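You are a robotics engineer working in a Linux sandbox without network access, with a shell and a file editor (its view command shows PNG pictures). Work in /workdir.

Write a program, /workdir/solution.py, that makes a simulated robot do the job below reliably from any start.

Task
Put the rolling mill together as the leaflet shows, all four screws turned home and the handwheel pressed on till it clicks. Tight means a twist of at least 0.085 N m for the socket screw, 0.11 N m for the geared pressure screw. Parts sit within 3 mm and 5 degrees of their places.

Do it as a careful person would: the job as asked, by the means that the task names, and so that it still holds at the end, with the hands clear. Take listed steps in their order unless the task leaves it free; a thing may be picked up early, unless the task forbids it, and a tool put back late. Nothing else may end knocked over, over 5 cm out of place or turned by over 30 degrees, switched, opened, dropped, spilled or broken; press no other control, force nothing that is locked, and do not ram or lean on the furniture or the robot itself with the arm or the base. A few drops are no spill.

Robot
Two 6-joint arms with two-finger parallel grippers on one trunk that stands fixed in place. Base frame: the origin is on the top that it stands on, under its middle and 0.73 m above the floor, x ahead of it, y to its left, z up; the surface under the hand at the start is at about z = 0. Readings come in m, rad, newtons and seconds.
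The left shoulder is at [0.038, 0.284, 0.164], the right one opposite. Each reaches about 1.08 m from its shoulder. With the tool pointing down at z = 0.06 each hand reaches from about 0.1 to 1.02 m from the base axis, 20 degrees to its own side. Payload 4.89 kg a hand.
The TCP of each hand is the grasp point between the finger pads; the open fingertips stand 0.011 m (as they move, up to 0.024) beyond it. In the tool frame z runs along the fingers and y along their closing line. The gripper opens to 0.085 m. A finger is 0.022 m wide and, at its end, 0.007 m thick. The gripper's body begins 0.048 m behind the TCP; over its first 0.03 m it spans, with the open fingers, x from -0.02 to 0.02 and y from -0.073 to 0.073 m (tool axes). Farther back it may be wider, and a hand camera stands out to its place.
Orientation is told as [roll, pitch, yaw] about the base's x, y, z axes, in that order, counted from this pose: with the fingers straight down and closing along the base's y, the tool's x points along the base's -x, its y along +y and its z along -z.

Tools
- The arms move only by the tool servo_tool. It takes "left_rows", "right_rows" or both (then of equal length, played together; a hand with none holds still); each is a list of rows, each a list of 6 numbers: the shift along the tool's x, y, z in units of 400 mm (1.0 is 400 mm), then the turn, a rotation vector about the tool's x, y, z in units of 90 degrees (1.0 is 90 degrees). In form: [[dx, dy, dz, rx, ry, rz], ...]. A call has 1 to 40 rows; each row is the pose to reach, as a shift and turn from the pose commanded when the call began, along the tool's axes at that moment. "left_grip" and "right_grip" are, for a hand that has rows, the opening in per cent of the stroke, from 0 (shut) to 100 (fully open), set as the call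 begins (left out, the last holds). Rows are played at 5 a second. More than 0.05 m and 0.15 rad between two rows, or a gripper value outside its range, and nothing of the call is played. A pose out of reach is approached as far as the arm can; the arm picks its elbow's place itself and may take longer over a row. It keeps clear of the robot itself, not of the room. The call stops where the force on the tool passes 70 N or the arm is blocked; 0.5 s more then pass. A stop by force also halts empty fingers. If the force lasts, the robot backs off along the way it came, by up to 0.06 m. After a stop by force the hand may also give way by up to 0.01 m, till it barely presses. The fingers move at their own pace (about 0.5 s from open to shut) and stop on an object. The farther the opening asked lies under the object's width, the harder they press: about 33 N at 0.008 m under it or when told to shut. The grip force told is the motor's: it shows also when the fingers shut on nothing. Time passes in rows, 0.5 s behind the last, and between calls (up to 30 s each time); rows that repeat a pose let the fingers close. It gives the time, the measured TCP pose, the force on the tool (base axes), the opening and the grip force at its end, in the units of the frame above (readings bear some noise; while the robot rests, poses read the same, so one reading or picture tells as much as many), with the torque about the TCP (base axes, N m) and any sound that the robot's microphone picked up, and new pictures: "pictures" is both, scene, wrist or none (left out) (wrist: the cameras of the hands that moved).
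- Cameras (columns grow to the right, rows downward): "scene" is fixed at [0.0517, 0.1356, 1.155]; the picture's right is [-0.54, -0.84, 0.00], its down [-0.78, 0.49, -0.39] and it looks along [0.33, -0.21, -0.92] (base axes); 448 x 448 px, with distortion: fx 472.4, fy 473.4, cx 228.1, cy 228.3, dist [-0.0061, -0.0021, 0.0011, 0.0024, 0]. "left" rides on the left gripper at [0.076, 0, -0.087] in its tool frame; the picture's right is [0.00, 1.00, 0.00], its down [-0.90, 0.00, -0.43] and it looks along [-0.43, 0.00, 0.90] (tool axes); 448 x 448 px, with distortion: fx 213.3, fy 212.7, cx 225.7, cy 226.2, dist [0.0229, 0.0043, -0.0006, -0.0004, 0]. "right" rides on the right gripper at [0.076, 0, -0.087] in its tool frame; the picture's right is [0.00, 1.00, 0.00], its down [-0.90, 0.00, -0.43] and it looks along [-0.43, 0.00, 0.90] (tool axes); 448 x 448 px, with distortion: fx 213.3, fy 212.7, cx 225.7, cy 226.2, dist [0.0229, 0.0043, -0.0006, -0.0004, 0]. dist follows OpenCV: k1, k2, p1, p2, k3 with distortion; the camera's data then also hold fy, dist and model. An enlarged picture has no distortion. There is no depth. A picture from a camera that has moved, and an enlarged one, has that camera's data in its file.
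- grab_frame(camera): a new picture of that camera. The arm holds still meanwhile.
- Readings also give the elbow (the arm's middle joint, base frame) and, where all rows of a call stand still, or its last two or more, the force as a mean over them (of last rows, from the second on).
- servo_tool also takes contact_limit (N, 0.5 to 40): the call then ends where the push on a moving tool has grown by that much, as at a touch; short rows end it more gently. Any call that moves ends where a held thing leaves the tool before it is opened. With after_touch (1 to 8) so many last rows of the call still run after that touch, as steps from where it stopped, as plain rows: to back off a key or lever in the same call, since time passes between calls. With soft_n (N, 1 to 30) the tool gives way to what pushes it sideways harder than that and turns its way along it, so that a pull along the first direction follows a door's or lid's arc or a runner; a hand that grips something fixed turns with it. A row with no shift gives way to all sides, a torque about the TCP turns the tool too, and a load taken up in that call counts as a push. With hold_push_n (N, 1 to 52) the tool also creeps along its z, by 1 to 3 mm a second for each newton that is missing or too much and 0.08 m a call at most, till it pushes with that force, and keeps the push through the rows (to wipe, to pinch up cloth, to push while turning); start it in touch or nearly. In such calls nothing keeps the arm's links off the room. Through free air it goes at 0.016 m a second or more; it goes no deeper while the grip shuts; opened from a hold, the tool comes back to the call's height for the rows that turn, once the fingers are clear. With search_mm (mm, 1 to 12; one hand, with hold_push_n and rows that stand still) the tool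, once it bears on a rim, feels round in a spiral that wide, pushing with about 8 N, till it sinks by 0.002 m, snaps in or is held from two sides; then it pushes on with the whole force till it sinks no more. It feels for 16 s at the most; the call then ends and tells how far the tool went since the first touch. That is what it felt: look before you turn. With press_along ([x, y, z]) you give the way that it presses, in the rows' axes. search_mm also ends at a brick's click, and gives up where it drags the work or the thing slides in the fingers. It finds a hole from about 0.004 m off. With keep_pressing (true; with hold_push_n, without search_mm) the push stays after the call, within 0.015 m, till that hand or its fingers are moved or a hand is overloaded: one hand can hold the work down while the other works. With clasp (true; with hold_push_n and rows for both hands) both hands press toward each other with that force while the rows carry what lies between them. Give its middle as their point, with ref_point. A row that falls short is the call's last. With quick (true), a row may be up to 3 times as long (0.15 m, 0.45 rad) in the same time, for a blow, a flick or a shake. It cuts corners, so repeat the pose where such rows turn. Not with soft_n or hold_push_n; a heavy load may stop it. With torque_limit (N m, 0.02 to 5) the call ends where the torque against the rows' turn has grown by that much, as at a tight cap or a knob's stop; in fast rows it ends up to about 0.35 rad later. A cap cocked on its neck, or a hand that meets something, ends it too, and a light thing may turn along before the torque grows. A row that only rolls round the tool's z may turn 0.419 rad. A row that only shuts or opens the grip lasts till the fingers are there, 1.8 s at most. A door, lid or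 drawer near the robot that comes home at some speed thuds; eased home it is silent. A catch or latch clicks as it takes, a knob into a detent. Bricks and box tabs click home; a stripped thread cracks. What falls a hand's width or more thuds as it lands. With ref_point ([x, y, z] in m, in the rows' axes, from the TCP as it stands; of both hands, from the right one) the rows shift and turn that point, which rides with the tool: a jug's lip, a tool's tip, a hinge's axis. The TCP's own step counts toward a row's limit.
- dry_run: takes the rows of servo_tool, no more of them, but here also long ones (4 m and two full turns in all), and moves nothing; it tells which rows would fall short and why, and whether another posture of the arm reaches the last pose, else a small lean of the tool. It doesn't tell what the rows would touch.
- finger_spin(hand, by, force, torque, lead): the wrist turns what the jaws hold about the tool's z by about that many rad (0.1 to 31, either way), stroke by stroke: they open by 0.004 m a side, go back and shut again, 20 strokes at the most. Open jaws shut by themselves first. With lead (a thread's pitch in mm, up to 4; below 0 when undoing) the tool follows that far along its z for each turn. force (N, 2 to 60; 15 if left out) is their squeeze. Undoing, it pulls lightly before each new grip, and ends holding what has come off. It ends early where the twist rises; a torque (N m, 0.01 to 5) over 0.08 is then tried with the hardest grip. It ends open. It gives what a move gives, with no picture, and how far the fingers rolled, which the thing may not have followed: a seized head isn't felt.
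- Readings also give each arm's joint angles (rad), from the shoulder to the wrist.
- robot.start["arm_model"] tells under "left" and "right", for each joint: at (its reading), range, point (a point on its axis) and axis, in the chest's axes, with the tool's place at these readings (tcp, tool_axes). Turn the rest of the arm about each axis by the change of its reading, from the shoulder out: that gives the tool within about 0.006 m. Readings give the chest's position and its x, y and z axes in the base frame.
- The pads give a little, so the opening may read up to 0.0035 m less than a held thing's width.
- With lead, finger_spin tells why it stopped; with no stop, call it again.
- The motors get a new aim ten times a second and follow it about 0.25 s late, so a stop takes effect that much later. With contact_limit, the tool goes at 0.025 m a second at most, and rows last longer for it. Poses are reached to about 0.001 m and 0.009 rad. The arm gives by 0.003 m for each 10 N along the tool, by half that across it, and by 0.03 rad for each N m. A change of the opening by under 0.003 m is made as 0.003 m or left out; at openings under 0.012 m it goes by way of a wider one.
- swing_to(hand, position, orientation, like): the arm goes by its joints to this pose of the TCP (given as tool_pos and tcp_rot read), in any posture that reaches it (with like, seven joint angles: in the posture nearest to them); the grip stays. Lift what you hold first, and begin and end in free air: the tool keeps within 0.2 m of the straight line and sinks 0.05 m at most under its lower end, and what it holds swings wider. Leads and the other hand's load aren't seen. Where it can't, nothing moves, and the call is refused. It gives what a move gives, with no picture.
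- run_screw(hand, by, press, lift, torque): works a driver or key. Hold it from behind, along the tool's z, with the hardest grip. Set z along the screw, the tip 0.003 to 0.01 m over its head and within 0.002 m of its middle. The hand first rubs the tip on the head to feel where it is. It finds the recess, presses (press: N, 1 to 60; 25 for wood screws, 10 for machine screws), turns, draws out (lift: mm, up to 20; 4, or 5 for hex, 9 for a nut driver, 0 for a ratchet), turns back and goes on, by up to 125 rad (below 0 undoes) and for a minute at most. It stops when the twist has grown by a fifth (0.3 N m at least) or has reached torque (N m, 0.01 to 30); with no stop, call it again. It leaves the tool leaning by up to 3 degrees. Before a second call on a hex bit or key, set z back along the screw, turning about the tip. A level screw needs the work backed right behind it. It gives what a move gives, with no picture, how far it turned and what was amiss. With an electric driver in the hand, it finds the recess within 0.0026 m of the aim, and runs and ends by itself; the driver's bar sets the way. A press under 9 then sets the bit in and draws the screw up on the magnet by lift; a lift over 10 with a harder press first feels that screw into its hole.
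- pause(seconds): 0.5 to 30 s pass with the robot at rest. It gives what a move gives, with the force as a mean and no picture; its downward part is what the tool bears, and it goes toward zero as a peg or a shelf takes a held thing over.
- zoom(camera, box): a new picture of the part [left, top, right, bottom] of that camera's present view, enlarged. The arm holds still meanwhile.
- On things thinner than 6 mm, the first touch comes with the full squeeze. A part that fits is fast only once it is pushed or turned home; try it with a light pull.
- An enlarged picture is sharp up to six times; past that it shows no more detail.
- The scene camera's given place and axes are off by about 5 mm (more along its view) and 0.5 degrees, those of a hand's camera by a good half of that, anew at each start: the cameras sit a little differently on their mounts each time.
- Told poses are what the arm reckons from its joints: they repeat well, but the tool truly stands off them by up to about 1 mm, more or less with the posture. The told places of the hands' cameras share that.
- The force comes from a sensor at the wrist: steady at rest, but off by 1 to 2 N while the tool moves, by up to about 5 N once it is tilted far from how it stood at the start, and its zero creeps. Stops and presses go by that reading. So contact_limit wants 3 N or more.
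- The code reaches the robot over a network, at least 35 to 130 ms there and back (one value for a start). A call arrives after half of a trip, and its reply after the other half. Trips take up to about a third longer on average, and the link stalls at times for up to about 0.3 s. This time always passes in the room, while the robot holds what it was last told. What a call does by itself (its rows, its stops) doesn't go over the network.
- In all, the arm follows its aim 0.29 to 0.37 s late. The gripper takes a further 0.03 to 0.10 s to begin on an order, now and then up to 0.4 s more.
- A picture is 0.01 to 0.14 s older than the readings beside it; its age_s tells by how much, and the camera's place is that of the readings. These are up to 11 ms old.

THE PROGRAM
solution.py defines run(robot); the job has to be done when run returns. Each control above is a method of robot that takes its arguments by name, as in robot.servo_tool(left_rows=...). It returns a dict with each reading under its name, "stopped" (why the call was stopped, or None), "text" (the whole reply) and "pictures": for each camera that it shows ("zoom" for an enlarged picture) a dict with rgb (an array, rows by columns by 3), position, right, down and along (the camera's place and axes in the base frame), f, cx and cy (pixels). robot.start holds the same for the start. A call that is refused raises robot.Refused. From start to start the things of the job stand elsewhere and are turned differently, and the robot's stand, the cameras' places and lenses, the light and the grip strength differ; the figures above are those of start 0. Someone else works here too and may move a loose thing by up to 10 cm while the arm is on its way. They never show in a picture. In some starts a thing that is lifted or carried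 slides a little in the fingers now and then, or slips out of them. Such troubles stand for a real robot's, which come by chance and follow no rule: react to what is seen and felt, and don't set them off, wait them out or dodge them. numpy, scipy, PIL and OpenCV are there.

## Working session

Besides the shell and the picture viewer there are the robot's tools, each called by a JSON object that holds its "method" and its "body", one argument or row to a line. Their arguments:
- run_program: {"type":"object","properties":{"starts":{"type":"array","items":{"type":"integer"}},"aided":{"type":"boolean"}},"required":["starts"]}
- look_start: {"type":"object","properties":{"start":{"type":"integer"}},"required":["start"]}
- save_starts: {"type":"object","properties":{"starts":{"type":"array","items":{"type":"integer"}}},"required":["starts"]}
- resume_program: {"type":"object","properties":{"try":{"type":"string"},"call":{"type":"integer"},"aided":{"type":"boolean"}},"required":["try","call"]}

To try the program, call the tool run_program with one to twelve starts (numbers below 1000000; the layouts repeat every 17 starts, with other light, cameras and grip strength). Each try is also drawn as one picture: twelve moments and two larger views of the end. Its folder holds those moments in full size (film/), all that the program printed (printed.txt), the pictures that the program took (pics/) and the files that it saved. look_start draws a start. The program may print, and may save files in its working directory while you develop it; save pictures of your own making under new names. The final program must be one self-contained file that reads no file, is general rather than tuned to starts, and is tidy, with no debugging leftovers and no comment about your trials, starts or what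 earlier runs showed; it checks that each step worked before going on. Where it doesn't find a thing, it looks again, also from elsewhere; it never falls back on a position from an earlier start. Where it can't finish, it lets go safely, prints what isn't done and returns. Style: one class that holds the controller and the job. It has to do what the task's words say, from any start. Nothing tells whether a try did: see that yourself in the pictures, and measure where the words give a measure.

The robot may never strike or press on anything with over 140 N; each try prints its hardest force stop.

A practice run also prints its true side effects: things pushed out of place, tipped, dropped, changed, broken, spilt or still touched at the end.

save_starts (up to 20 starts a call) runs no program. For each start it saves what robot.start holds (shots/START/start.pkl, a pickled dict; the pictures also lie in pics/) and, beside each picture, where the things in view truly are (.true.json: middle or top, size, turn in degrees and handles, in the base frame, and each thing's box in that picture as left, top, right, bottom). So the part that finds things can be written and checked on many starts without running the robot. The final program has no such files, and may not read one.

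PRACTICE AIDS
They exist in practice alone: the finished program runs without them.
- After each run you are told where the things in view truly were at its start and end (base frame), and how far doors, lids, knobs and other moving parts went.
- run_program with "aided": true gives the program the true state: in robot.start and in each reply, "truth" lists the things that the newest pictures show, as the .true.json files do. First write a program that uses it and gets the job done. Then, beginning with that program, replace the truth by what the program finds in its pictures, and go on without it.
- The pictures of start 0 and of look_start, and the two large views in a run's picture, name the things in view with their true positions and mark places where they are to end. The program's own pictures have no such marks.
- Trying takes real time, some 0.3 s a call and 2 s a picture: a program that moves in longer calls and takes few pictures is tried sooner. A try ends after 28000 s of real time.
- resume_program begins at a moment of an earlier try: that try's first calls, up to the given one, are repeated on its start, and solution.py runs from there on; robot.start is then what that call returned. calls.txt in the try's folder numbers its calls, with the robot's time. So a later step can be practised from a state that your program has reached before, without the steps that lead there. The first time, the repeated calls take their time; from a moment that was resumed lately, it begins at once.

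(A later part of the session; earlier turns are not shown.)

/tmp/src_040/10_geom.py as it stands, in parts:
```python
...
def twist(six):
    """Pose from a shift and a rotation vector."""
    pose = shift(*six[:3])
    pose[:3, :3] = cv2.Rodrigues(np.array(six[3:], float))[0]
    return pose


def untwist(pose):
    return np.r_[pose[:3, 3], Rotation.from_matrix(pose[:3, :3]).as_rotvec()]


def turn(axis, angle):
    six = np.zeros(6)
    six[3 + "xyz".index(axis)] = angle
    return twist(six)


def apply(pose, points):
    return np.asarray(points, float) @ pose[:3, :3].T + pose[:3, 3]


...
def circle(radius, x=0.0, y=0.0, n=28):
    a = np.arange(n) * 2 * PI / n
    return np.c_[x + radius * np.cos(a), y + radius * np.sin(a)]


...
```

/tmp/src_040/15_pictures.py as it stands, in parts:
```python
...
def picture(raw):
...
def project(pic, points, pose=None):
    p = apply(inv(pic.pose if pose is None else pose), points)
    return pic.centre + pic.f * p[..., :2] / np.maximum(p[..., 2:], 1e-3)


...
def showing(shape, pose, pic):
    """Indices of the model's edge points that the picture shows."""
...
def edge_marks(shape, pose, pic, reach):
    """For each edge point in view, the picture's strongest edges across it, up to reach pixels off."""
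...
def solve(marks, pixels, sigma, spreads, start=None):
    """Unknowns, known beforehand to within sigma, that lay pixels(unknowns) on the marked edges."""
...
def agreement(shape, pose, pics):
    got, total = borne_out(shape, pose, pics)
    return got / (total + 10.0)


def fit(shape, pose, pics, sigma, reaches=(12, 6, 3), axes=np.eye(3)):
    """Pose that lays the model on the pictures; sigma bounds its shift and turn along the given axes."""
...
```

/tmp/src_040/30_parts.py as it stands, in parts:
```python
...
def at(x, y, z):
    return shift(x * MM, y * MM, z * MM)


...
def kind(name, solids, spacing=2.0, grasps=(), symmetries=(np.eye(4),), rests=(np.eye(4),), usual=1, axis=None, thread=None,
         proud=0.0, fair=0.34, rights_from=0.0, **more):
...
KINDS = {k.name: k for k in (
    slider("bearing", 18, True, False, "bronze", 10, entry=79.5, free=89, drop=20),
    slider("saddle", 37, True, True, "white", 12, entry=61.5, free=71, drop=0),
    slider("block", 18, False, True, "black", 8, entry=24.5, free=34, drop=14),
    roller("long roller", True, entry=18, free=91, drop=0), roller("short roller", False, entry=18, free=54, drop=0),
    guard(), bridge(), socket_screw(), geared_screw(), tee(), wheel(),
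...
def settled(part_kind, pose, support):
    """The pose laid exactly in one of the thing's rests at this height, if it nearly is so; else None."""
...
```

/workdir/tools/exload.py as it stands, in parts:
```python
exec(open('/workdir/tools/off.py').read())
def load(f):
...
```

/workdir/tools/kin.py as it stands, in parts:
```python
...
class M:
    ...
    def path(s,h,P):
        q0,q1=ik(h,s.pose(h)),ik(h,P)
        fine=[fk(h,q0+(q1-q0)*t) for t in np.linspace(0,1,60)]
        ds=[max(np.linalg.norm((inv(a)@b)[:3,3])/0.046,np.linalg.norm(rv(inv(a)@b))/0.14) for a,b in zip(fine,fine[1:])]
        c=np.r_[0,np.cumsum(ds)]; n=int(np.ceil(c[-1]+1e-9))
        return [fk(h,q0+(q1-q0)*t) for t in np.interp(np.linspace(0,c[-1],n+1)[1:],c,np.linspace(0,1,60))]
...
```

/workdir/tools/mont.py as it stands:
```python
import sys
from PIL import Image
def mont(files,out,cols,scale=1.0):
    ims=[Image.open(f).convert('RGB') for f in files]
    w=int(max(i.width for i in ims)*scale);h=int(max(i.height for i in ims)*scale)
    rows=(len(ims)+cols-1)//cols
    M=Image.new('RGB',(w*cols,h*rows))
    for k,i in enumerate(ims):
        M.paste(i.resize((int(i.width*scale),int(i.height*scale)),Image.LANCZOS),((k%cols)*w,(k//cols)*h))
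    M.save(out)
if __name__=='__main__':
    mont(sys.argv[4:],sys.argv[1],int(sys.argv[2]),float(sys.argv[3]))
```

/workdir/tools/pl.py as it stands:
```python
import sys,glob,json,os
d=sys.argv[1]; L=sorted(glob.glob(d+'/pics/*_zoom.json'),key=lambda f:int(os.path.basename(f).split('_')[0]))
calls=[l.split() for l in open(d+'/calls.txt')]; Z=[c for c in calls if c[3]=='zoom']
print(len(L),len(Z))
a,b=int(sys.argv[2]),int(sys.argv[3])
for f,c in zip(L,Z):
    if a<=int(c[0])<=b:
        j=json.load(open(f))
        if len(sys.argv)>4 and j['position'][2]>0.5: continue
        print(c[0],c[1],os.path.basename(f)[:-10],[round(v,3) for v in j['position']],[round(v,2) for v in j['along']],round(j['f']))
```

```bash
cd /workdir && sed -n 30,223p src/10_geom.py; sed -n 40,130p src/15_pictures.py
```

```text
    return pose


def untwist(pose):
    return np.r_[pose[:3, 3], Rotation.from_matrix(pose[:3, :3]).as_rotvec()]


def turn(axis, angle):
    six = np.zeros(6)
    six[3 + "xyz".index(axis)] = angle
    return twist(six)


def apply(pose, points):
    return np.asarray(points, float) @ pose[:3, :3].T + pose[:3, 3]


def apart(a, b):
    """One number for how far two poses differ; a radian counts as 0.1 m."""
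    cosine = (np.trace(a[:3, :3].T @ b[:3, :3]) - 1) / 2
    return norm(a[:3, 3] - b[:3, 3]) + 0.1 * np.arccos(min(max(cosine, -1.0), 1.0))


def heading(pose):
    return np.arctan2(pose[1, 0], pose[0, 0])


def wrap(angle, period=2 * PI):
    return (angle + period / 2) % period - period / 2


DOWN = np.diag([-1.0, 1.0, -1.0, 1.0])


# ---------------------------------------------------------------- solids (sizes in mm)

def circle(radius, x=0.0, y=0.0, n=28):
    a = np.arange(n) * 2 * PI / n
    return np.c_[x + radius * np.cos(a), y + radius * np.sin(a)]


def cog(teeth, root, tip, root_width, tip_width):
    """Outline of a spur gear with one tooth on the x axis."""
    tooth = np.array([root - 0.5j * root_width, tip - 0.5j * tip_width,
                      tip + 0.5j * tip_width, root + 0.5j * root_width])
    points = np.concatenate([tooth * np.exp(2j * PI * k / teeth) for k in range(teeth)])
    return np.c_[points.real, points.imag]


def prism(outline, z0, z1, tone, pose=np.eye(4), holes=()):
    """A counter-clockwise outline drawn out along z."""
    loops = [np.array(outline, float) * MM] + [np.array(h, float)[::-1] * MM for h in holes]
    return Record(loops=loops, z0=z0 * MM, z1=z1 * MM, tone=tone, pose=pose, back=inv(pose),
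                  a=np.vstack(loops), b=np.vstack([np.roll(v, -1, 0) for v in loops]))


def box(x0, x1, y0, y1, z0, z1, tone, pose=np.eye(4), holes=()):
    x0, x1, y0, y1 = *sorted((x0, x1)), *sorted((y0, y1))
    return prism([(x0, y0), (x1, y0), (x1, y1), (x0, y1)], z0, z1, tone, pose, holes)


def rod(radius, z0, z1, tone, pose=np.eye(4), x=0.0, y=0.0, holes=()):
    return prism(circle(radius, x, y), z0, z1, tone, pose, holes)


def within(solid, xy):
    """Which of the points lie inside the solid's outline."""
    a, b = solid.a, solid.b
    x, y = xy[:, :1], xy[:, 1:2]
    straddles = (a[:, 1] > y) != (b[:, 1] > y)
    slope = (b[:, 0] - a[:, 0]) / (b[:, 1] - a[:, 1] + 1e-15)
    return (straddles & (x < a[:, 0] + (y - a[:, 1]) * slope)).sum(1) % 2 == 1


def hidden(solids, points, eye):
    """Which of the points have a solid between them and the eye."""
    blocked = np.zeros(len(points), bool)
    for solid in solids:
        p = apply(solid.back, points)
        ray = apply(solid.back, eye) - p
        low = np.r_[solid.a.min(0), solid.z0]
        high = np.r_[solid.a.max(0), solid.z1]
        ta, tb = (low - p) / (ray + 1e-15), (high - p) / (ray + 1e-15)
        t0, t1 = np.minimum(ta, tb).max(1).clip(0), np.maximum(ta, tb).min(1).clip(None, 1)
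        near = np.flatnonzero((t0 < t1) & ~blocked)
        if len(solid.a) > 4 and len(near):
            s = p[near, :2] + t0[near, None] * ray[near, :2]
            d = (t1 - t0)[near, None] * ray[near, :2]
            e = solid.b - solid.a
            wx, wy = solid.a[:, 0] - s[:, :1], solid.a[:, 1] - s[:, 1:]
            det = d[:, :1] * e[:, 1] - d[:, 1:] * e[:, 0] + 1e-18
            u, v = (wx * e[:, 1] - wy * e[:, 0]) / det, (wx * d[:, 1:] - wy * d[:, :1]) / det
            crosses = ((u >= 0) & (u <= 1) & (v >= 0) & (v <= 1)).any(1)
            near = near[crosses | within(solid, s + d / 2)]
        blocked[near] = True
    return blocked


def edges_of(solids):
    """Rows of start, end, the two faces' normals and whether the edge is sharp."""
    rows = []
    for solid in solids:
        for loop in solid.loops:
            n = len(loop)
            along = np.roll(loop, -1, 0) - loop
            side = np.c_[along[:, 1], -along[:, 0], np.zeros(n)] / norm(along, axis=1)[:, None]
            before, up = np.roll(side, 1, 0), np.tile([0.0, 0.0, 1.0], (n, 1))
            low, high = np.c_[loop, np.full(n, solid.z0)], np.c_[loop, np.full(n, solid.z1)]
            for a, b, n1, n2 in ((high, np.roll(high, -1, 0), side, up), (low, np.roll(low, -1, 0), side, -up),
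                                 (low, high, side, before)):
                axes = solid.pose[:3, :3].T
                rows.append(np.c_[apply(solid.pose, a), apply(solid.pose, b), n1 @ axes, n2 @ axes,
                                  (n1 * n2).sum(1) < 0.9])
    return np.vstack(rows)


def model(solids, spacing):
    """Solids with points spread along those of their edges that can show."""
    edges = edges_of(solids)
    length = norm(edges[:, 3:6] - edges[:, :3], axis=1)
    count = np.maximum(1, np.round(length / (spacing * MM))).astype(int)
    index = np.repeat(np.arange(len(edges)), count)
    part = np.concatenate([(np.arange(n) + 0.5) / n for n in count])
    e = edges[index]
    points = e[:, :3] + (e[:, 3:6] - e[:, :3]) * part[:, None]
    keep = np.ones(len(e), bool)
    for solid in solids:
        for out, back in ((e[:, 6:9], e[:, 9:12]), (e[:, 9:12], e[:, 6:9])):
            p = apply(solid.back, points + (out - back * 0.5 * e[:, 12:]) * 0.1 * MM)
            covered = (p[:, 2] > solid.z0) & (p[:, 2] < solid.z1) & within(solid, p[:, :2])
            p = apply(solid.back, points + (out + back) * 0.1 * MM)
            buried = (p[:, 2] > solid.z0) & (p[:, 2] < solid.z1) & within(solid, p[:, :2])
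            p = apply(solid.back, points + (out - back) * 0.1 * MM)
            flush = (p[:, 2] > solid.z0) & (p[:, 2] < solid.z1) & within(solid, p[:, :2])
            keep &= ~(buried | (covered & flush & (e[:, 12] > 0)))
    e, index = e[keep], index[keep]
    return Record(solids=solids, points=points[keep], along=(e[:, 3:6] - e[:, :3]) / length[index, None],
                  n1=e[:, 6:9], n2=e[:, 9:12], sharp=e[:, 12] > 0, index=index, part=part[keep],
                  size=np.minimum(length[index] / count[index] / (spacing * MM), 1.0))


# ---------------------------------------------------------------- distances

def body(solids, spacing):
    """Solids taken as boxes and cylinders, with points along their edges."""
    places, halves, rounds, points = [], [], [], []
    for solid in solids:
        low, high = np.r_[solid.a.min(0), solid.z0], np.r_[solid.a.max(0), solid.z1]
        half, place = (high - low) / 2, solid.pose @ shift(*(low + high) / 2)
        radii = norm(solid.loops[0] - (low + high)[:2] / 2, axis=1)
        is_round = len(radii) > 8 and radii.min() > 0.8 * radii.max()
        ticks = [np.linspace(-h, h, int(np.ceil(2 * h / (spacing * MM))) + 1) for h in half]
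        if is_round:
            ring = circle(half[0], n=max(3 * len(ticks[0]), 8))
            grid = np.c_[np.tile(ring, (len(ticks[2]), 1)), np.repeat(ticks[2], len(ring))]
        else:
            grid = np.vstack([list(itertools.product(*(t if k == axis else t[[0, -1]] for k, t in enumerate(ticks))))
                              for axis in range(3)])
        places.append(place)
        halves.append(half)
        rounds.append(is_round)
        points.append(apply(place, grid))
    return Record(places=np.array(places), halves=np.array(halves), rounds=np.array(rounds), points=np.vstack(points),
                  counts=np.array([len(p) for p in points]))


def gather(placed):
    """One body from pairs of a body and its pose."""
    return Record(places=np.vstack([pose @ b.places for b, pose in placed]),
                  points=np.vstack([apply(pose, b.points) for b, pose in placed]),
                  **{key: np.concatenate([getattr(b, key) for b, _ in placed]) for key in ("halves", "rounds", "counts")})


def distances(bulk, points, which=slice(None)):
    """Signed distance of each point (columns) from each of the body's solids (rows)."""
    places, halves, rounds = bulk.places[which], bulk.halves[which], bulk.rounds[which]
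    x, y, z = np.abs(places[:, :3, :3].transpose(2, 0, 1) @ np.transpose(points)
                     - np.einsum("sik,si->ks", places[:, :3, :3], places[:, :3, 3])[..., None])
    x[rounds], y[rounds] = np.sqrt(x[rounds] ** 2 + y[rounds] ** 2), -1.0
    x, y, z = x - halves[:, :1], y - halves[:, 1:2], z - halves[:, 2:]
    outside = np.sqrt(np.maximum(x, 0) ** 2 + np.maximum(y, 0) ** 2 + np.maximum(z, 0) ** 2)
    return outside + np.minimum(np.maximum(np.maximum(x, y), z), 0)


def gap(a, b, enough):
    """The distance between two bodies, as far as it is under enough."""
    near = distances(b, a.places[:, :3, 3]) - norm(a.halves, axis=1) < enough
    if not near.any():
        return enough
    of_a, of_b = near.any(0), near.any(1)
    return min(enough, distances(b, a.points[np.repeat(of_a, a.counts)], of_b).min(),
               distances(a, b.points[np.repeat(of_b, b.counts)], of_a).min())




def edge_marks(shape, pose, pic, reach):
    """For each edge point in view, the picture's strongest edges across it, up to reach pixels off."""
    seen = showing(shape, pose, pic)
    if len(seen) < 4:
        return None
    world = apply(pose, shape.points[seen])
    xy = project(pic, world)
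    along = project(pic, world + shape.along[seen] @ pose[:3, :3].T * MM) - xy
    length = norm(along, axis=1) + 1e-9
    along /= length[:, None]
    normal = along[:, ::-1] * [1, -1]
    steps = np.arange(-reach - 2, reach + 3)
    line = xy[:, None] + normal[:, None] * steps[:, None]
    ahead, mid, behind = (sample(pic.tones, line + along[:, None] * k) for k in (1.5, 0.0, -1.5))
    profile = (ahead + mid + behind) / 3
    across = norm(profile[:, 2:] - profile[:, :-2], axis=2) / 2
    strength = (across - norm(ahead - behind, axis=2)[:, 1:-1] / 3).clip(0)
    left, here, right = across[:, :-2], across[:, 1:-1], across[:, 2:]
    peaks = np.where((here >= left) & (here > right), strength[:, 1:-1], 0)
    offset = steps[2:-2] + ((left - right) / (2 * np.minimum(left - 2 * here + right, -1e-6))).clip(-0.5, 0.5)
    best = np.argsort(-peaks, axis=1)[:, :4]
    peaks, offset = np.take_along_axis(peaks, best, 1), np.take_along_axis(offset, best, 1)
    return Record(pic=pic, seen=seen, xy=xy, normal=normal, offset=offset,
                  strength=peaks ** 2 / (peaks ** 2 + 0.04 ** 2) * (0.6 + 0.4 * np.tanh(peaks / 0.2)),
                  weight=shape.size[seen] * np.minimum(length / np.percentile(length, 75), 1.0))


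def pull(marks, xy, spread):
    """How far each point is to move across its edge, and how much that counts."""
    gap = marks.offset - ((xy - marks.xy) * marks.normal).sum(1)[:, None]
    match = marks.strength * np.exp(-0.5 * (gap / spread) ** 2)
    total = match.sum(1)
    return (match * gap).sum(1) / (total + 1e-9), marks.weight * total / (total + 0.15)


def solve(marks, pixels, sigma, spreads, start=None):
    """Unknowns, known beforehand to within sigma, that lay pixels(unknowns) on the marked edges."""
    x = np.zeros(len(sigma)) if start is None else start.copy()
    here = pixels(x)
    slopes = [np.empty((len(m.xy), len(x))) for m in marks]
    for k, step in enumerate(np.eye(len(x)) * 1e-5):
        for slope, m, a, b in zip(slopes, marks, here, pixels(x + step)):
            slope[:, k] = ((b - a) * m.normal).sum(1) / 1e-5
    slope = np.vstack(slopes)
    for spread in spreads:
        gap, weight = map(np.concatenate, zip(*(pull(m, xy, spread) for m, xy in zip(marks, pixels(x)))))
        weight = weight / (8 * max(spread, 1.0) ** 2)
        x += np.linalg.solve(slope.T @ (slope * weight[:, None]) + np.diag(sigma ** -2.0),
                             slope.T @ (gap * weight) - x * sigma ** -2.0)
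    return x


def borne_out(shape, pose, pics):
    """How much of the model's edges the pictures bear out, and how much of them is in view."""
    got = total = 0.0
    for marks in filter(None, (edge_marks(shape, pose, pic, 3) for pic in pics)):
        got += marks.weight @ (marks.strength * np.exp(-0.5 * (marks.offset / 1.3) ** 2)).max(1)
        total += marks.weight.sum()
    return got, total


def agreement(shape, pose, pics):
    got, total = borne_out(shape, pose, pics)
    return got / (total + 10.0)


def fit(shape, pose, pics, sigma, reaches=(12, 6, 3), axes=np.eye(3)):
    """Pose that lays the model on the pictures; sigma bounds its shift and turn along the given axes."""
    sigma = np.array(sigma, float)
    free = sigma > 0
    pivot = shift(*apply(pose, shape.points.mean(0)))
    pivot[:3, :3] = axes
    rest = inv(pivot) @ pose

    def posed(x):
        six = np.zeros(6)
        six[free] = x
        return pivot @ twist(six) @ rest

    x = np.zeros(free.sum())
    for reach in reaches:
        marks = list(filter(None, (edge_marks(shape, posed(x), pic, reach) for pic in pics)))
        if not marks:
            break
        x = solve(marks, lambda v: [project(m.pic, apply(posed(v), shape.points[m.seen])) for m in marks],
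                  sigma[free], np.geomspace(reach / 1.7, max(reach / 4, 0.9), 6), x)
    return posed(x)
```

```bash
cd /workdir && cat tools/off.py | head -40; cat > tools/replay.py <<'EOF'
exec(open('/workdir/tools/off.py').read())
import glob,json
from PIL import Image
U=np.array([1000]*3+[180/np.pi]*3); np.set_printoptions(precision=2,suppress=True,linewidth=200)
def f6(P): return untwist(P)*U
def run_pics(d):
    L=sorted(glob.glob(d+'/pics/*_zoom.json'),key=lambda f:int(os.path.basename(f).split('_')[0]))
    Z=[int(l.split()[0]) for l in open(d+'/calls.txt') if l.split()[3]=='zoom']
    return dict(zip(Z,L))
def getpic(f,hand='left',width=85):
    j=json.load(open(f)); j['rgb']=np.array(Image.open(f[:-5]+'.png').convert('RGB')); p=picture(j); p.hand=hand
    p.own=[]; return p
def overlay(pics,kind,pose,out,scale=1.0,cols=3):
    ims=[]
    for pic in pics:
        im=pic.rgb.copy(); sh=kind.shape; i=showing(sh,pose,pic)
        for x,y in project(pic,apply(pose,sh.points[i])): cv2.circle(im,(int(x*16),int(y*16)),12,(255,0,255),-1,cv2.LINE_AA,4)
        ims.append(cv2.resize(im,None,fx=scale,fy=scale,interpolation=cv2.INTER_AREA))
    while len(ims)%cols: ims.append(ims[0]*0)
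    Image.fromarray(np.vstack([np.hstack(ims[k:k+cols]) for k in range(0,len(ims),cols)])).save(out)
def calib(pics,start,kind=None,reaches=(20,12,6,3,3)):
    shape=(kind or KINDS['frame']).shape; x=np.zeros(12); pose=start
    sigma=np.array([0.005,0.005,0.002,0.003,0.003,0.03]+[0.003]*3+[0.006]*3)
    for p in pics: p.pose=p.told
    for reach in reaches:
        marks=list(filter(None,(edge_marks(shape,pose,p,reach) for p in pics)))
        x=solve(marks,lambda v:[project(m.pic,apply(start@twist(v[:6]),shape.points[m.seen]),m.pic.told@twist(v[6:])) for m in marks],sigma,np.geomspace(reach/1.7,max(reach/4,0.9),6),x)
        pose=start@twist(x[:6])
        for p in pics: p.pose=p.told@twist(x[6:])
    return pose,twist(x[6:]),[round(agreement(shape,pose,[p]),2) for p in pics]
EOF
cat > /tmp/t1.py <<'EOF'
exec(open('/workdir/tools/replay.py').read())
P=run_pics('/workdir/runs/040_start74')
for hand,cs in (('left',(64,67,70)),('right',[c for c in P if 166<=c<=182])):
    pics=[getpic(P[c],hand) for c in cs if abs(json.load(open(P[c]))['f']-490)<15]
    for d in ((0,0,0),(4,0,0),(-4,0,0),(0,4,0),(0,-4,0),(6,6,0),(-6,-6,0),(-6,6,0),(6,-6,0)):
        pose,err,sc=calib(pics,at(378+d[0],-380+d[1],d[2]))
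        print(hand,len(pics),d,f6(pose),f6(err),sc)
EOF
python /tmp/t1.py
```

```text
import sys,os,pickle,time
sys.path.insert(0,'/workdir/tools'); os.makedirs('/tmp/off',exist_ok=True)
import glob
open('/tmp/all.py','w').write(''.join(open(f).read() for f in sorted(glob.glob('/workdir/src/[0-9]*.py'))))
exec(compile(open('/tmp/all.py').read(),'/tmp/all.py','exec'))
import dev
from dev import Image
class Fake:
    Refused=ValueError
    def __init__(s,k=0): s.start=pickle.load(open(f'/workdir/shots/{k}/start.pkl','rb'))
    def dry_run(s,**kw): return {}
Dev=dev.attach(globals())
def new(k=0,resume=None):
    os.chdir('/tmp/off'); return Dev(Fake(k),resume)
left 3 (0, 0, 0) [ 377.85 -380.16    2.87   -0.07    0.04    0.36] [ 1.45  2.05  1.14  0.22 -0.   -0.02] [np.float64(0.59), np.float64(0.59), np.float64(0.65)]
left 3 (4, 0, 0) [ 377.85 -380.15    2.88   -0.07    0.04    0.36] [ 1.44  2.06  1.12  0.22 -0.   -0.02] [np.float64(0.59), np.float64(0.59), np.float64(0.65)]
left 3 (-4, 0, 0) [ 377.85 -380.15    2.88   -0.07    0.04    0.36] [ 1.45  2.05  1.14  0.22 -0.   -0.02] [np.float64(0.59), np.float64(0.59), np.float64(0.65)]
left 3 (0, 4, 0) [ 377.86 -380.15    2.88   -0.07    0.04    0.36] [ 1.45  2.07  1.13  0.22 -0.   -0.02] [np.float64(0.59), np.float64(0.59), np.float64(0.65)]
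left 3 (0, -4, 0) [ 377.85 -380.16    2.84   -0.07    0.04    0.36] [ 1.45  2.03  1.16  0.22 -0.   -0.02] [np.float64(0.59), np.float64(0.59), np.float64(0.65)]
left 3 (6, 6, 0) [ 377.86 -380.14    2.87   -0.06    0.04    0.36] [ 1.45  2.07  1.13  0.22 -0.   -0.02] [np.float64(0.59), np.float64(0.59), np.float64(0.65)]
left 3 (-6, -6, 0) [ 377.85 -380.17    2.84   -0.07    0.04    0.36] [ 1.45  2.01  1.17  0.21 -0.   -0.02] [np.float64(0.59), np.float64(0.59), np.float64(0.65)]
left 3 (-6, 6, 0) [ 377.84 -380.14    2.92   -0.07    0.04    0.36] [ 1.46  2.07  1.11  0.22 -0.01 -0.02] [np.float64(0.59), np.float64(0.59), np.float64(0.65)]
left 3 (6, -6, 0) [ 377.86 -380.17    2.82   -0.07    0.04    0.37] [ 1.44  2.02  1.17  0.22  0.   -0.02] [np.float64(0.59), np.float64(0.59), np.float64(0.65)]
right 5 (0, 0, 0) [ 378.1  -380.95    0.3    -0.14   -0.01    0.08] [-1.62  0.2  -2.38  0.16 -0.04  0.16] [np.float64(0.61), np.float64(0.59), np.float64(0.58), np.float64(0.64), np.float64(0.65)]
right 5 (4, 0, 0) [ 378.1  -380.95    0.32   -0.13   -0.01    0.08] [-1.63  0.21 -2.39  0.16 -0.04  0.16] [np.float64(0.61), np.float64(0.59), np.float64(0.58), np.float64(0.64), np.float64(0.65)]
right 5 (-4, 0, 0) [ 378.1  -380.95    0.29   -0.14   -0.01    0.07] [-1.62  0.19 -2.37  0.16 -0.05  0.16] [np.float64(0.61), np.float64(0.59), np.float64(0.58), np.float64(0.64), np.float64(0.65)]
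right 5 (0, 4, 0) [ 378.1  -380.95    0.3    -0.14   -0.01    0.07] [-1.61  0.18 -2.37  0.16 -0.05  0.16] [np.float64(0.61), np.float64(0.59), np.float64(0.58), np.float64(0.64), np.float64(0.65)]
right 5 (0, -4, 0) [ 378.1  -380.95    0.3    -0.14   -0.01    0.07] [-1.62  0.19 -2.38  0.16 -0.05  0.16] [np.float64(0.61), np.float64(0.59), np.float64(0.58), np.float64(0.64), np.float64(0.65)]
right 5 (6, 6, 0) [ 378.1  -380.95    0.31   -0.14   -0.01    0.08] [-1.63  0.22 -2.4   0.16 -0.04  0.16] [np.float64(0.61), np.float64(0.59), np.float64(0.58), np.float64(0.64), np.float64(0.65)]
right 5 (-6, -6, 0) [ 378.1  -380.96    0.32   -0.14   -0.01    0.07] [-1.62  0.23 -2.4   0.16 -0.05  0.16] [np.float64(0.61), np.float64(0.59), np.float64(0.58), np.float64(0.64), np.float64(0.65)]
right 5 (-6, 6, 0) [ 378.09 -380.95    0.32   -0.13   -0.      0.07] [-1.62  0.23 -2.4   0.16 -0.05  0.16] [np.float64(0.61), np.float64(0.59), np.float64(0.58), np.float64(0.64), np.float64(0.65)]
right 5 (6, -6, 0) [ 378.1  -380.95    0.3    -0.14   -0.01    0.08] [-1.63  0.2  -2.38  0.16 -0.04  0.16] [np.float64(0.61), np.float64(0.59), np.float64(0.58), np.float64(0.64), np.float64(0.65)]
```

```bash
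cd /workdir && cat > /tmp/t1.py <<'EOF'
exec(open('/workdir/tools/replay.py').read())
P=run_pics('/workdir/runs/040_start74')
E={}
for hand,cs in (('left',(64,67,70)),('right',[c for c in P if 166<=c<=182])):
    pics=[getpic(P[c],hand) for c in cs if abs(json.load(open(P[c]))['f']-490)<15]
    E[hand]=calib(pics,at(378,-380,0))
K=KINDS['bridge']
for cs in ((826,829),(835,838)):
  for hand in E:
    pics=[getpic(P[c],hand) for c in cs]
    for p in pics: p.pose=p.told@E[hand][1]
    pose=at(459,-103,0)@turn('z',0.017)
    pose=fit(K.shape,pose,pics,[0.005,0.005,0.003,0.1,0.1,0.15],(24,12,6,3))
    print(cs,hand,f6(pose),agreement(K.shape,pose,pics),[agreement(K.shape,pose,[p]) for p in pics],K.fair,apply(pose,K.bulk.points)[:,2].min()*1000)
    p2=fit(K.shape,settled(K,pose,E[hand][0][2,3]) if settled(K,pose,E[hand][0][2,3]) is not None else pose,pics,[0.002,0.002,0.001,0,0,0.03],(6,3)); print('   settled',f6(p2),agreement(K.shape,p2,pics))
EOF
python /tmp/t1.py; grep -n "def settled" -A22 src/*.py | cut -d- -f3-
```

```text
(826, 829) left [ 462.78 -100.73    0.52   -0.13    0.12    1.31] 0.6291039806875258 [np.float64(0.5313004619690774), np.float64(0.706160573459418)] 0.34 0.3158710921593276
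   settled [ 462.77 -100.71    0.63   -0.      0.      1.34] 0.6271407795399768
(826, 829) right [ 459.76 -103.75    0.47   -0.1    -0.1     1.13] 0.7749884055479516 [np.float64(0.783082678564979), np.float64(0.7490401068765054)] 0.34 0.30842923700626634
   settled [ 459.74 -103.75    0.46   -0.     -0.      1.15] 0.7739301918986943
(835, 838) left [ 458.87 -105.31   -0.37   -1.58    0.03    1.31] 0.5644399643428758 [np.float64(0.5393120788217078), np.float64(0.5722082560088295)] 0.34 -1.9469783297030718
   settled [ 458.87 -105.31   -0.37   -1.58    0.03    1.31] 0.564506859229542
(835, 838) right [ 455.77 -102.53   -1.83   -1.64   -0.05    1.22] 0.4637279056872981 [np.float64(0.5666147082517855), np.float64(0.3544700495979338)] 0.34 -3.4581222920868044
   settled [ 455.77 -102.04   -0.19   -0.     -0.      1.13] 0.4053944674031386
src/30_parts.py:252:def settled(part_kind, pose, support):
    """The pose laid exactly in one of the thing's rests at this height, if it nearly is so; else None."""
    for rest, symmetry in itertools.product(part_kind.rests, part_kind.symmetries):
        now = levelled(part_kind, pose) @ symmetry
        lean = cross(now[:3, :3] @ rest[2, :3], Z)
        if norm(lean) < 0.03 + 1.2 * MM / part_kind.radius and now[2, :3] @ rest[2, :3] > 0:
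            pivot = shift(*apply(pose, part_kind.centre))
            flat = pivot @ twist([0, 0, 0, *lean]) @ inv(pivot)
            height = (flat @ now)[2, 3] - rest[2, 3] - support
            if abs(height) < 3 * MM:
                return shift(z=-height) @ flat @ pose
    return None


def holds_at(part_kind, rest, grasps):
    """By grasp, the cheapest way to set a thing down in this rest: a little over it or leaning, where the hand needs that."""
    holds, leans = {}, (0.0, part_kind.rights_from)[:1 + (part_kind.rights_from > 0 and rest[2, 2] > 0.99)]
    for (k, grasp), symmetry, lean in itertools.product(enumerate(grasps), part_kind.symmetries, leans):
        pose = grounded(part_kind.solids, turn("y", lean)) if lean else rest
        tool = pose @ symmetry @ grasp.pose
        if tool[2, 2] < -0.4:
            lift = max(0.0, 1 - apply(tool, gripper(grasp.width).points)[:, 2].min() / MM)
            cost = grasp.cost + 3 * (1 + tool[2, 2]) + (lift > 0) + lift / 3 + 2 * lean
```

```bash
cd /workdir && P=runs/040_start68/pics; python tools/mont.py /tmp/a.png 4 0.7 $P/1226_zoom.png $P/1234_zoom.png $P/1235_zoom.png $P/1238_zoom.png $P/1240_zoom.png $P/1245_zoom.png $P/1248_zoom.png $P/1258_zoom.png; grep -h "calib" runs/03[3-9]*/log.txt | sed 's/.*calib//' | awk '{print}' | python3 -c "
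import sys,re
for l in sys.stdin:
    v=re.findall(r'-?\d+\.\d*|\d+',l.replace('[',' ').replace(']',' ')); 
    print(l.split()[0][0],v[0],'z',v[9],'y',v[8],end=' | ')
"
```

```text
r 4 z 0.57 y -480.05 | r 5 z -0.59 y -79.5 | l 6 z 0.29 y -80.46 | l 4 z -0.4 y -279.8 | r 6 z 0.3 y -280.71 | l 3 z 0.61 y -378.94 | r 5 z -0.47 y -380.57 | r 6 z -0.07 y -280.19 | l 6 z 0.83 y -81.85 | r 5 z 0.63 y -79.44 | l 6 z -0.2 y -80.05 | r 5 z -2.01 y -80.47 | l 6 z 1.45 y -130.42 | r 5 z 0.79 y -130.48 | l 6 z 0.06 y -80.01 | l 6 z 0.99 y -80.36 | r 5 z -0.36 y -80.13 | l 6 z 0.18 y -80.92 | r 5 z -0.43 y -81.09 | l 6 z 1.34 y -80.6 | r 5 z -0.14 y -80.08 | r 5 z 0.41 y -79.83 | l 6 z 1.3 y -80.85 | r 4 z 0.13 y -479.8 | l 1 z 0.25 y -481.43 | l 3 z 3.14 y -377.87 | r 5 z -0.49 y -378.18 | l 6 z 0.82 y -80.74 | r 5 z 0.47 y -80.01 | r 5 z 0.26 y -79.33 | l 6 z 0.42 y -79.96 | r 6 z 0.24 y -279.91 | l 4 z 0.12 y -280.69 | r 6 z -1.24 y -380.71 | l 3 z 0.71 y -380.11 | r 5 z -0.43 y -80.02 | l 6 z 1.13 y -80.06 | 
```

View /tmp/a.png

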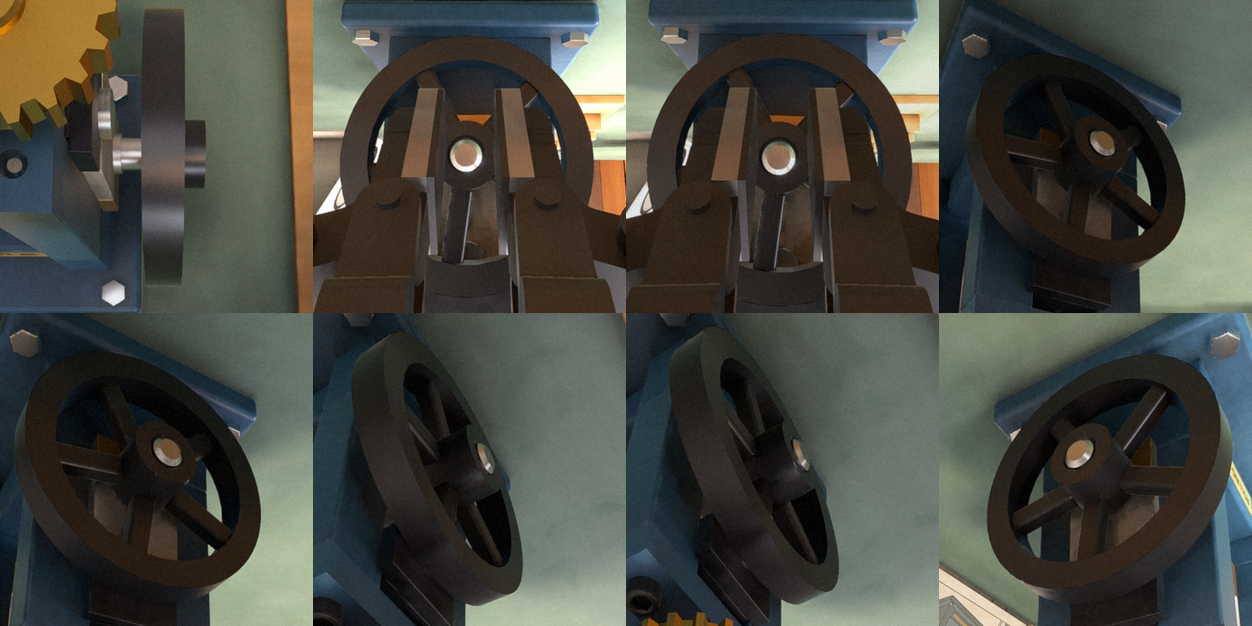

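```bash
cd /workdir && python tools/pl.py runs/040_start68 1120 1154; python tools/pl.py runs/040_start75 930 969;  python tools/pl.py runs/040_start82 1140 1183; grep -n '"wheel"' -B1 -A6 src/30_parts.py | cut -c1-200 | head -70
```

```text
477 477
1124 1691.0 1185 [0.377, -0.158, 0.314] [0.01, 0.43, -0.9] 629
1125 1691.1 1186 [0.377, -0.158, 0.314] [0.01, 0.43, -0.9] 598
1134 1702.8 1195 [0.377, -0.155, 0.354] [0.01, 0.42, -0.91] 884
1135 1703.0 1196 [0.377, -0.155, 0.354] [0.01, 0.42, -0.91] 935
1139 1709.8 1200 [0.294, -0.291, 0.2] [0.93, -0.0, -0.37] 302
1140 1709.9 1201 [0.294, -0.291, 0.2] [0.93, -0.0, -0.37] 760
1143 1712.0 1204 [0.407, -0.298, 0.291] [0.43, 0.01, -0.9] 338
1144 1712.0 1205 [0.407, -0.298, 0.291] [0.43, 0.01, -0.9] 854
1153 1729.6 1215 [0.351, -0.198, 0.202] [0.09, 0.0, -1.0] 557
1154 1730.5 1216 [0.351, -0.198, 0.202] [0.09, 0.0, -1.0] 278
256 256
932 1401.3 987 [0.312, -0.28, 0.201] [0.93, -0.0, -0.37] 300
933 1401.4 988 [0.312, -0.28, 0.201] [0.93, -0.0, -0.37] 760
936 1403.6 991 [0.425, -0.284, 0.29] [0.43, 0.0, -0.9] 336
937 1403.7 992 [0.425, -0.284, 0.29] [0.43, 0.0, -0.9] 854
945 1416.7 1001 [0.436, -0.194, 0.202] [-0.34, -0.0, -0.94] 590
946 1416.8 1002 [0.436, -0.194, 0.202] [-0.34, -0.0, -0.94] 307
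955 1428.0 1011 [0.485, -0.16, 0.253] [-0.33, -0.0, -0.94] 825
956 1428.2 1012 [0.485, -0.16, 0.253] [-0.33, -0.0, -0.94] 854
964 1442.4 1020 [0.38, -0.335, 0.078] [-0.01, 0.95, -0.31] 685
965 1442.6 1021 [0.38, -0.335, 0.078] [-0.01, 0.95, -0.31] 704
276 276
1141 1742.5 1203 [0.377, -0.155, 0.352] [0.0, 0.42, -0.91] 884
1142 1742.7 1204 [0.377, -0.155, 0.352] [0.0, 0.42, -0.91] 936
1146 1750.3 1208 [0.313, -0.281, 0.201] [0.93, 0.01, -0.37] 300
1147 1750.5 1209 [0.313, -0.281, 0.201] [0.93, 0.01, -0.37] 760
1150 1752.7 1212 [0.426, -0.284, 0.291] [0.43, -0.0, -0.9] 338
1151 1752.8 1213 [0.426, -0.284, 0.291] [0.43, -0.0, -0.9] 854
1159 1766.1 1221 [0.436, -0.196, 0.201] [-0.33, 0.0, -0.94] 591
1160 1766.3 1222 [0.436, -0.196, 0.201] [-0.33, -0.0, -0.94] 307
1169 1779.5 1232 [0.485, -0.161, 0.251] [-0.33, -0.0, -0.94] 825
1170 1779.8 1233 [0.485, -0.161, 0.251] [-0.33, -0.0, -0.94] 854
1178 1795.2 1241 [0.379, -0.336, 0.077] [0.0, 0.95, -0.31] 675
1179 1795.4 1242 [0.379, -0.336, 0.077] [0.0, 0.95, -0.31] 704
163-    rests = [np.eye(4), SIDE_ON, ALONG_Y]
164:    return kind("wheel", solids, 2.5, grasps, spins("y", 24), rests, axis="y", entry=21, free=21, drop=4, proud=4.0)
165-
166-
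167-def frame():
168-    solids = [box(-55, 55, -70, 100, 0, 10, "blue"), box(-30, 30, -38.3, 38.3, 10, 33, "blue"),
169-              box(-33.3, 33.3, 85, 90, 10, 14, "blue")]
170-    for s in (-1, 1):
--
225-    ("geared screw", at(0, 47, 122)), ("geared screw", at(0, -47, 122)),
226:    ("tee", at(0, 0, 151)), ("wheel", at(0, -80, 65.5))]
227-
228-NEEDED = collections.Counter(name for name, _ in LEAFLET_ORDER)
229-
230-TRUNK = body([rod(55, 0, 100, "black"), box(-45, 45, -100, 100, 100, 170, "black"), rod(35, 170, 900, "black")]
231-             + [rod(radius, 0, top, "black", x=60, y=y) for y in (-420, 420) for radius, top in ((77, 20), (64, 245))], 20)
232-
```

```bash
cd /workdir && P=runs/040_start68/pics; Q=runs/040_start75/pics; R=runs/040_start82/pics; python tools/mont.py /tmp/a.png 4 0.7 $P/1201_zoom.png $P/1205_zoom.png $P/1215_zoom.png $Q/988_zoom.png $Q/992_zoom.png $Q/1012_zoom.png $R/1213_zoom.png $R/1233_zoom.png; sed -n 1,66p src/30_parts.py | cut -c1-220; sed -n 150,164p src/30_parts.py
```

```text
# ---------------------------------------------------------------- the mill and what stands around it (mm)

X, Y, Z = np.eye(3)
SIDE_ON = turn("x", PI / 2)
ALONG_Y = turn("x", -PI / 2)


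def at(x, y, z):
    return shift(x * MM, y * MM, z * MM)


def spins(axis, count):
    return [turn(axis, 2 * PI * k / count) for k in range(count)]


def grips(centre, across, toward, width, depths, leans, mounts=False, cost=0.0, asides=(0,)):
    """Grasps that close along across, the fingertips a depth past centre, leaned (degrees) about the closing line."""
    found = []
    for lean, (rank, depth), aside, sign in itertools.product(leans, enumerate(depths), asides, (1, -1)):
        z = apply(twist([0, 0, 0, *across * np.radians(lean)]), toward)
        pose = at(*centre + z * (depth - fingertip(width)) + aside * cross(across, z))
        pose[:3, :3] = np.column_stack([cross(sign * across, z), sign * across, z])
        found.append(Record(pose=pose, width=width, mounts=mounts,
                            cost=cost + 0.4 * rank + abs(aside) / 10 + mounts * abs(lean) / 30))
    return found


def grounded(solids, pose):
    """The pose raised or lowered till the solids just stand on z = 0."""
    return shift(z=-apply(pose, edges_of(solids)[:, :3])[:, 2].min()) @ pose


def kind(name, solids, spacing=2.0, grasps=(), symmetries=(np.eye(4),), rests=(np.eye(4),), usual=1, axis=None, thread=None,
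         proud=0.0, fair=0.34, rights_from=0.0, **more):
    bulk = body(solids, 6)
    low, high = bulk.points.min(0), bulk.points.max(0)
    rests = [grounded(solids, rest) for rest in rests]
    grasps = sorted(grasps, key=lambda grasp: grasp.cost)
    largest = sorted(solids, key=lambda s: -np.ptp(s.a, axis=0).prod() * (s.z1 - s.z0))
    tones = list(dict.fromkeys(s.tone for s in largest if s.tone not in ("mixed", "air")))
    main = largest[0].pose @ shift(*(largest[0].a.min(0) + largest[0].a.max(0)) / 2, (largest[0].z0 + largest[0].z1) / 2)
    pivot = shift(*main[:3, 3])
    flips = [pivot @ turn(axis, PI) @ inv(pivot) for axis in "xyz"]
    return Record(name=name, flips=flips, solids=solids, shape=model(solids, spacing), bulk=bulk, centre=(low + high) / 2,
                  radius=norm(bulk.points - (low + high) / 2, axis=1).max(), grasps=grasps, symmetries=symmetries,
                  rests=rests, usual=usual, axis=axis, thread=thread, proud=proud, fair=fair, rights_from=rights_from,
                  tones=tones, **more)


ALL_ROUND = range(-180, 180, 15)
OFF_CENTRE = (0, -7, 7)
UPSIDE_DOWN = turn("y", PI)
ON_SIX_SIDES = [np.eye(4), turn("y", PI / 2), turn("x", PI / 2), UPSIDE_DOWN]


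def slider(name, height, top, bottom, tone, hold, **more):
    """One of the flanged blocks that slide between the posts; its grooves run along y."""
    arc = circle(7.4, n=16)[:9]

    def outline(half):
        return [(-half, 0), *(arc[::-1] if bottom else []), (half, 0),
                (half, height), *(arc * [1, -1] + [0, height] if top else []), (-half, height)]

    solids = [prism(outline(13), -9.6, 9.6, tone, SIDE_ON), prism(outline(17), 9.6, 15.5, tone, SIDE_ON),
              prism(outline(17), -15.5, -9.6, tone, SIDE_ON)]
    middle = Z * height / 2
        grasps += grips(5 * Z, across, -Z, 45, [3], [0], cost=1.0) + grips(5 * Z, across, -Z, 45, [-2], [-30, -15, 15, 30], cost=1.5)
    grasps += grips(5 * Z, Y, -Z, 45, [4, 2], ALL_ROUND, cost=1.0, asides=OFF_CENTRE)
    grasps += grips(35 * Z, Y, -Z, 70, [6], range(-75, 76, 15), cost=1.5, asides=OFF_CENTRE)
    rests = [np.eye(4), turn("y", np.radians(114)), UPSIDE_DOWN]
    return kind("tee", solids, 1.5, grasps, spins("z", 2), rests, entry=16, free=16, drop=0, rights_from=0.55)


def wheel():
    solids = [prism(circle(47, n=48), -6, 6, "black", ALONG_Y, [circle(37, n=48)]),
              rod(12, -6, 14, "black", ALONG_Y, holes=[circle(6, n=16)])]
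    grasps = grips(42 * Z, Y, -Z, 12, [10], [0, -30, 30, -45, 45, -60, 60, -75, 75], True)
    for side, lean in itertools.product((Y, -Y), (-1, 1)):
        grasps += grips(42 * X, X, side, 10, [3.5], [45 * lean], True, 2.0, [7.5 * lean])
    rests = [np.eye(4), SIDE_ON, ALONG_Y]
    return kind("wheel", solids, 2.5, grasps, spins("y", 24), rests, axis="y", entry=21, free=21, drop=4, proud=4.0)
```

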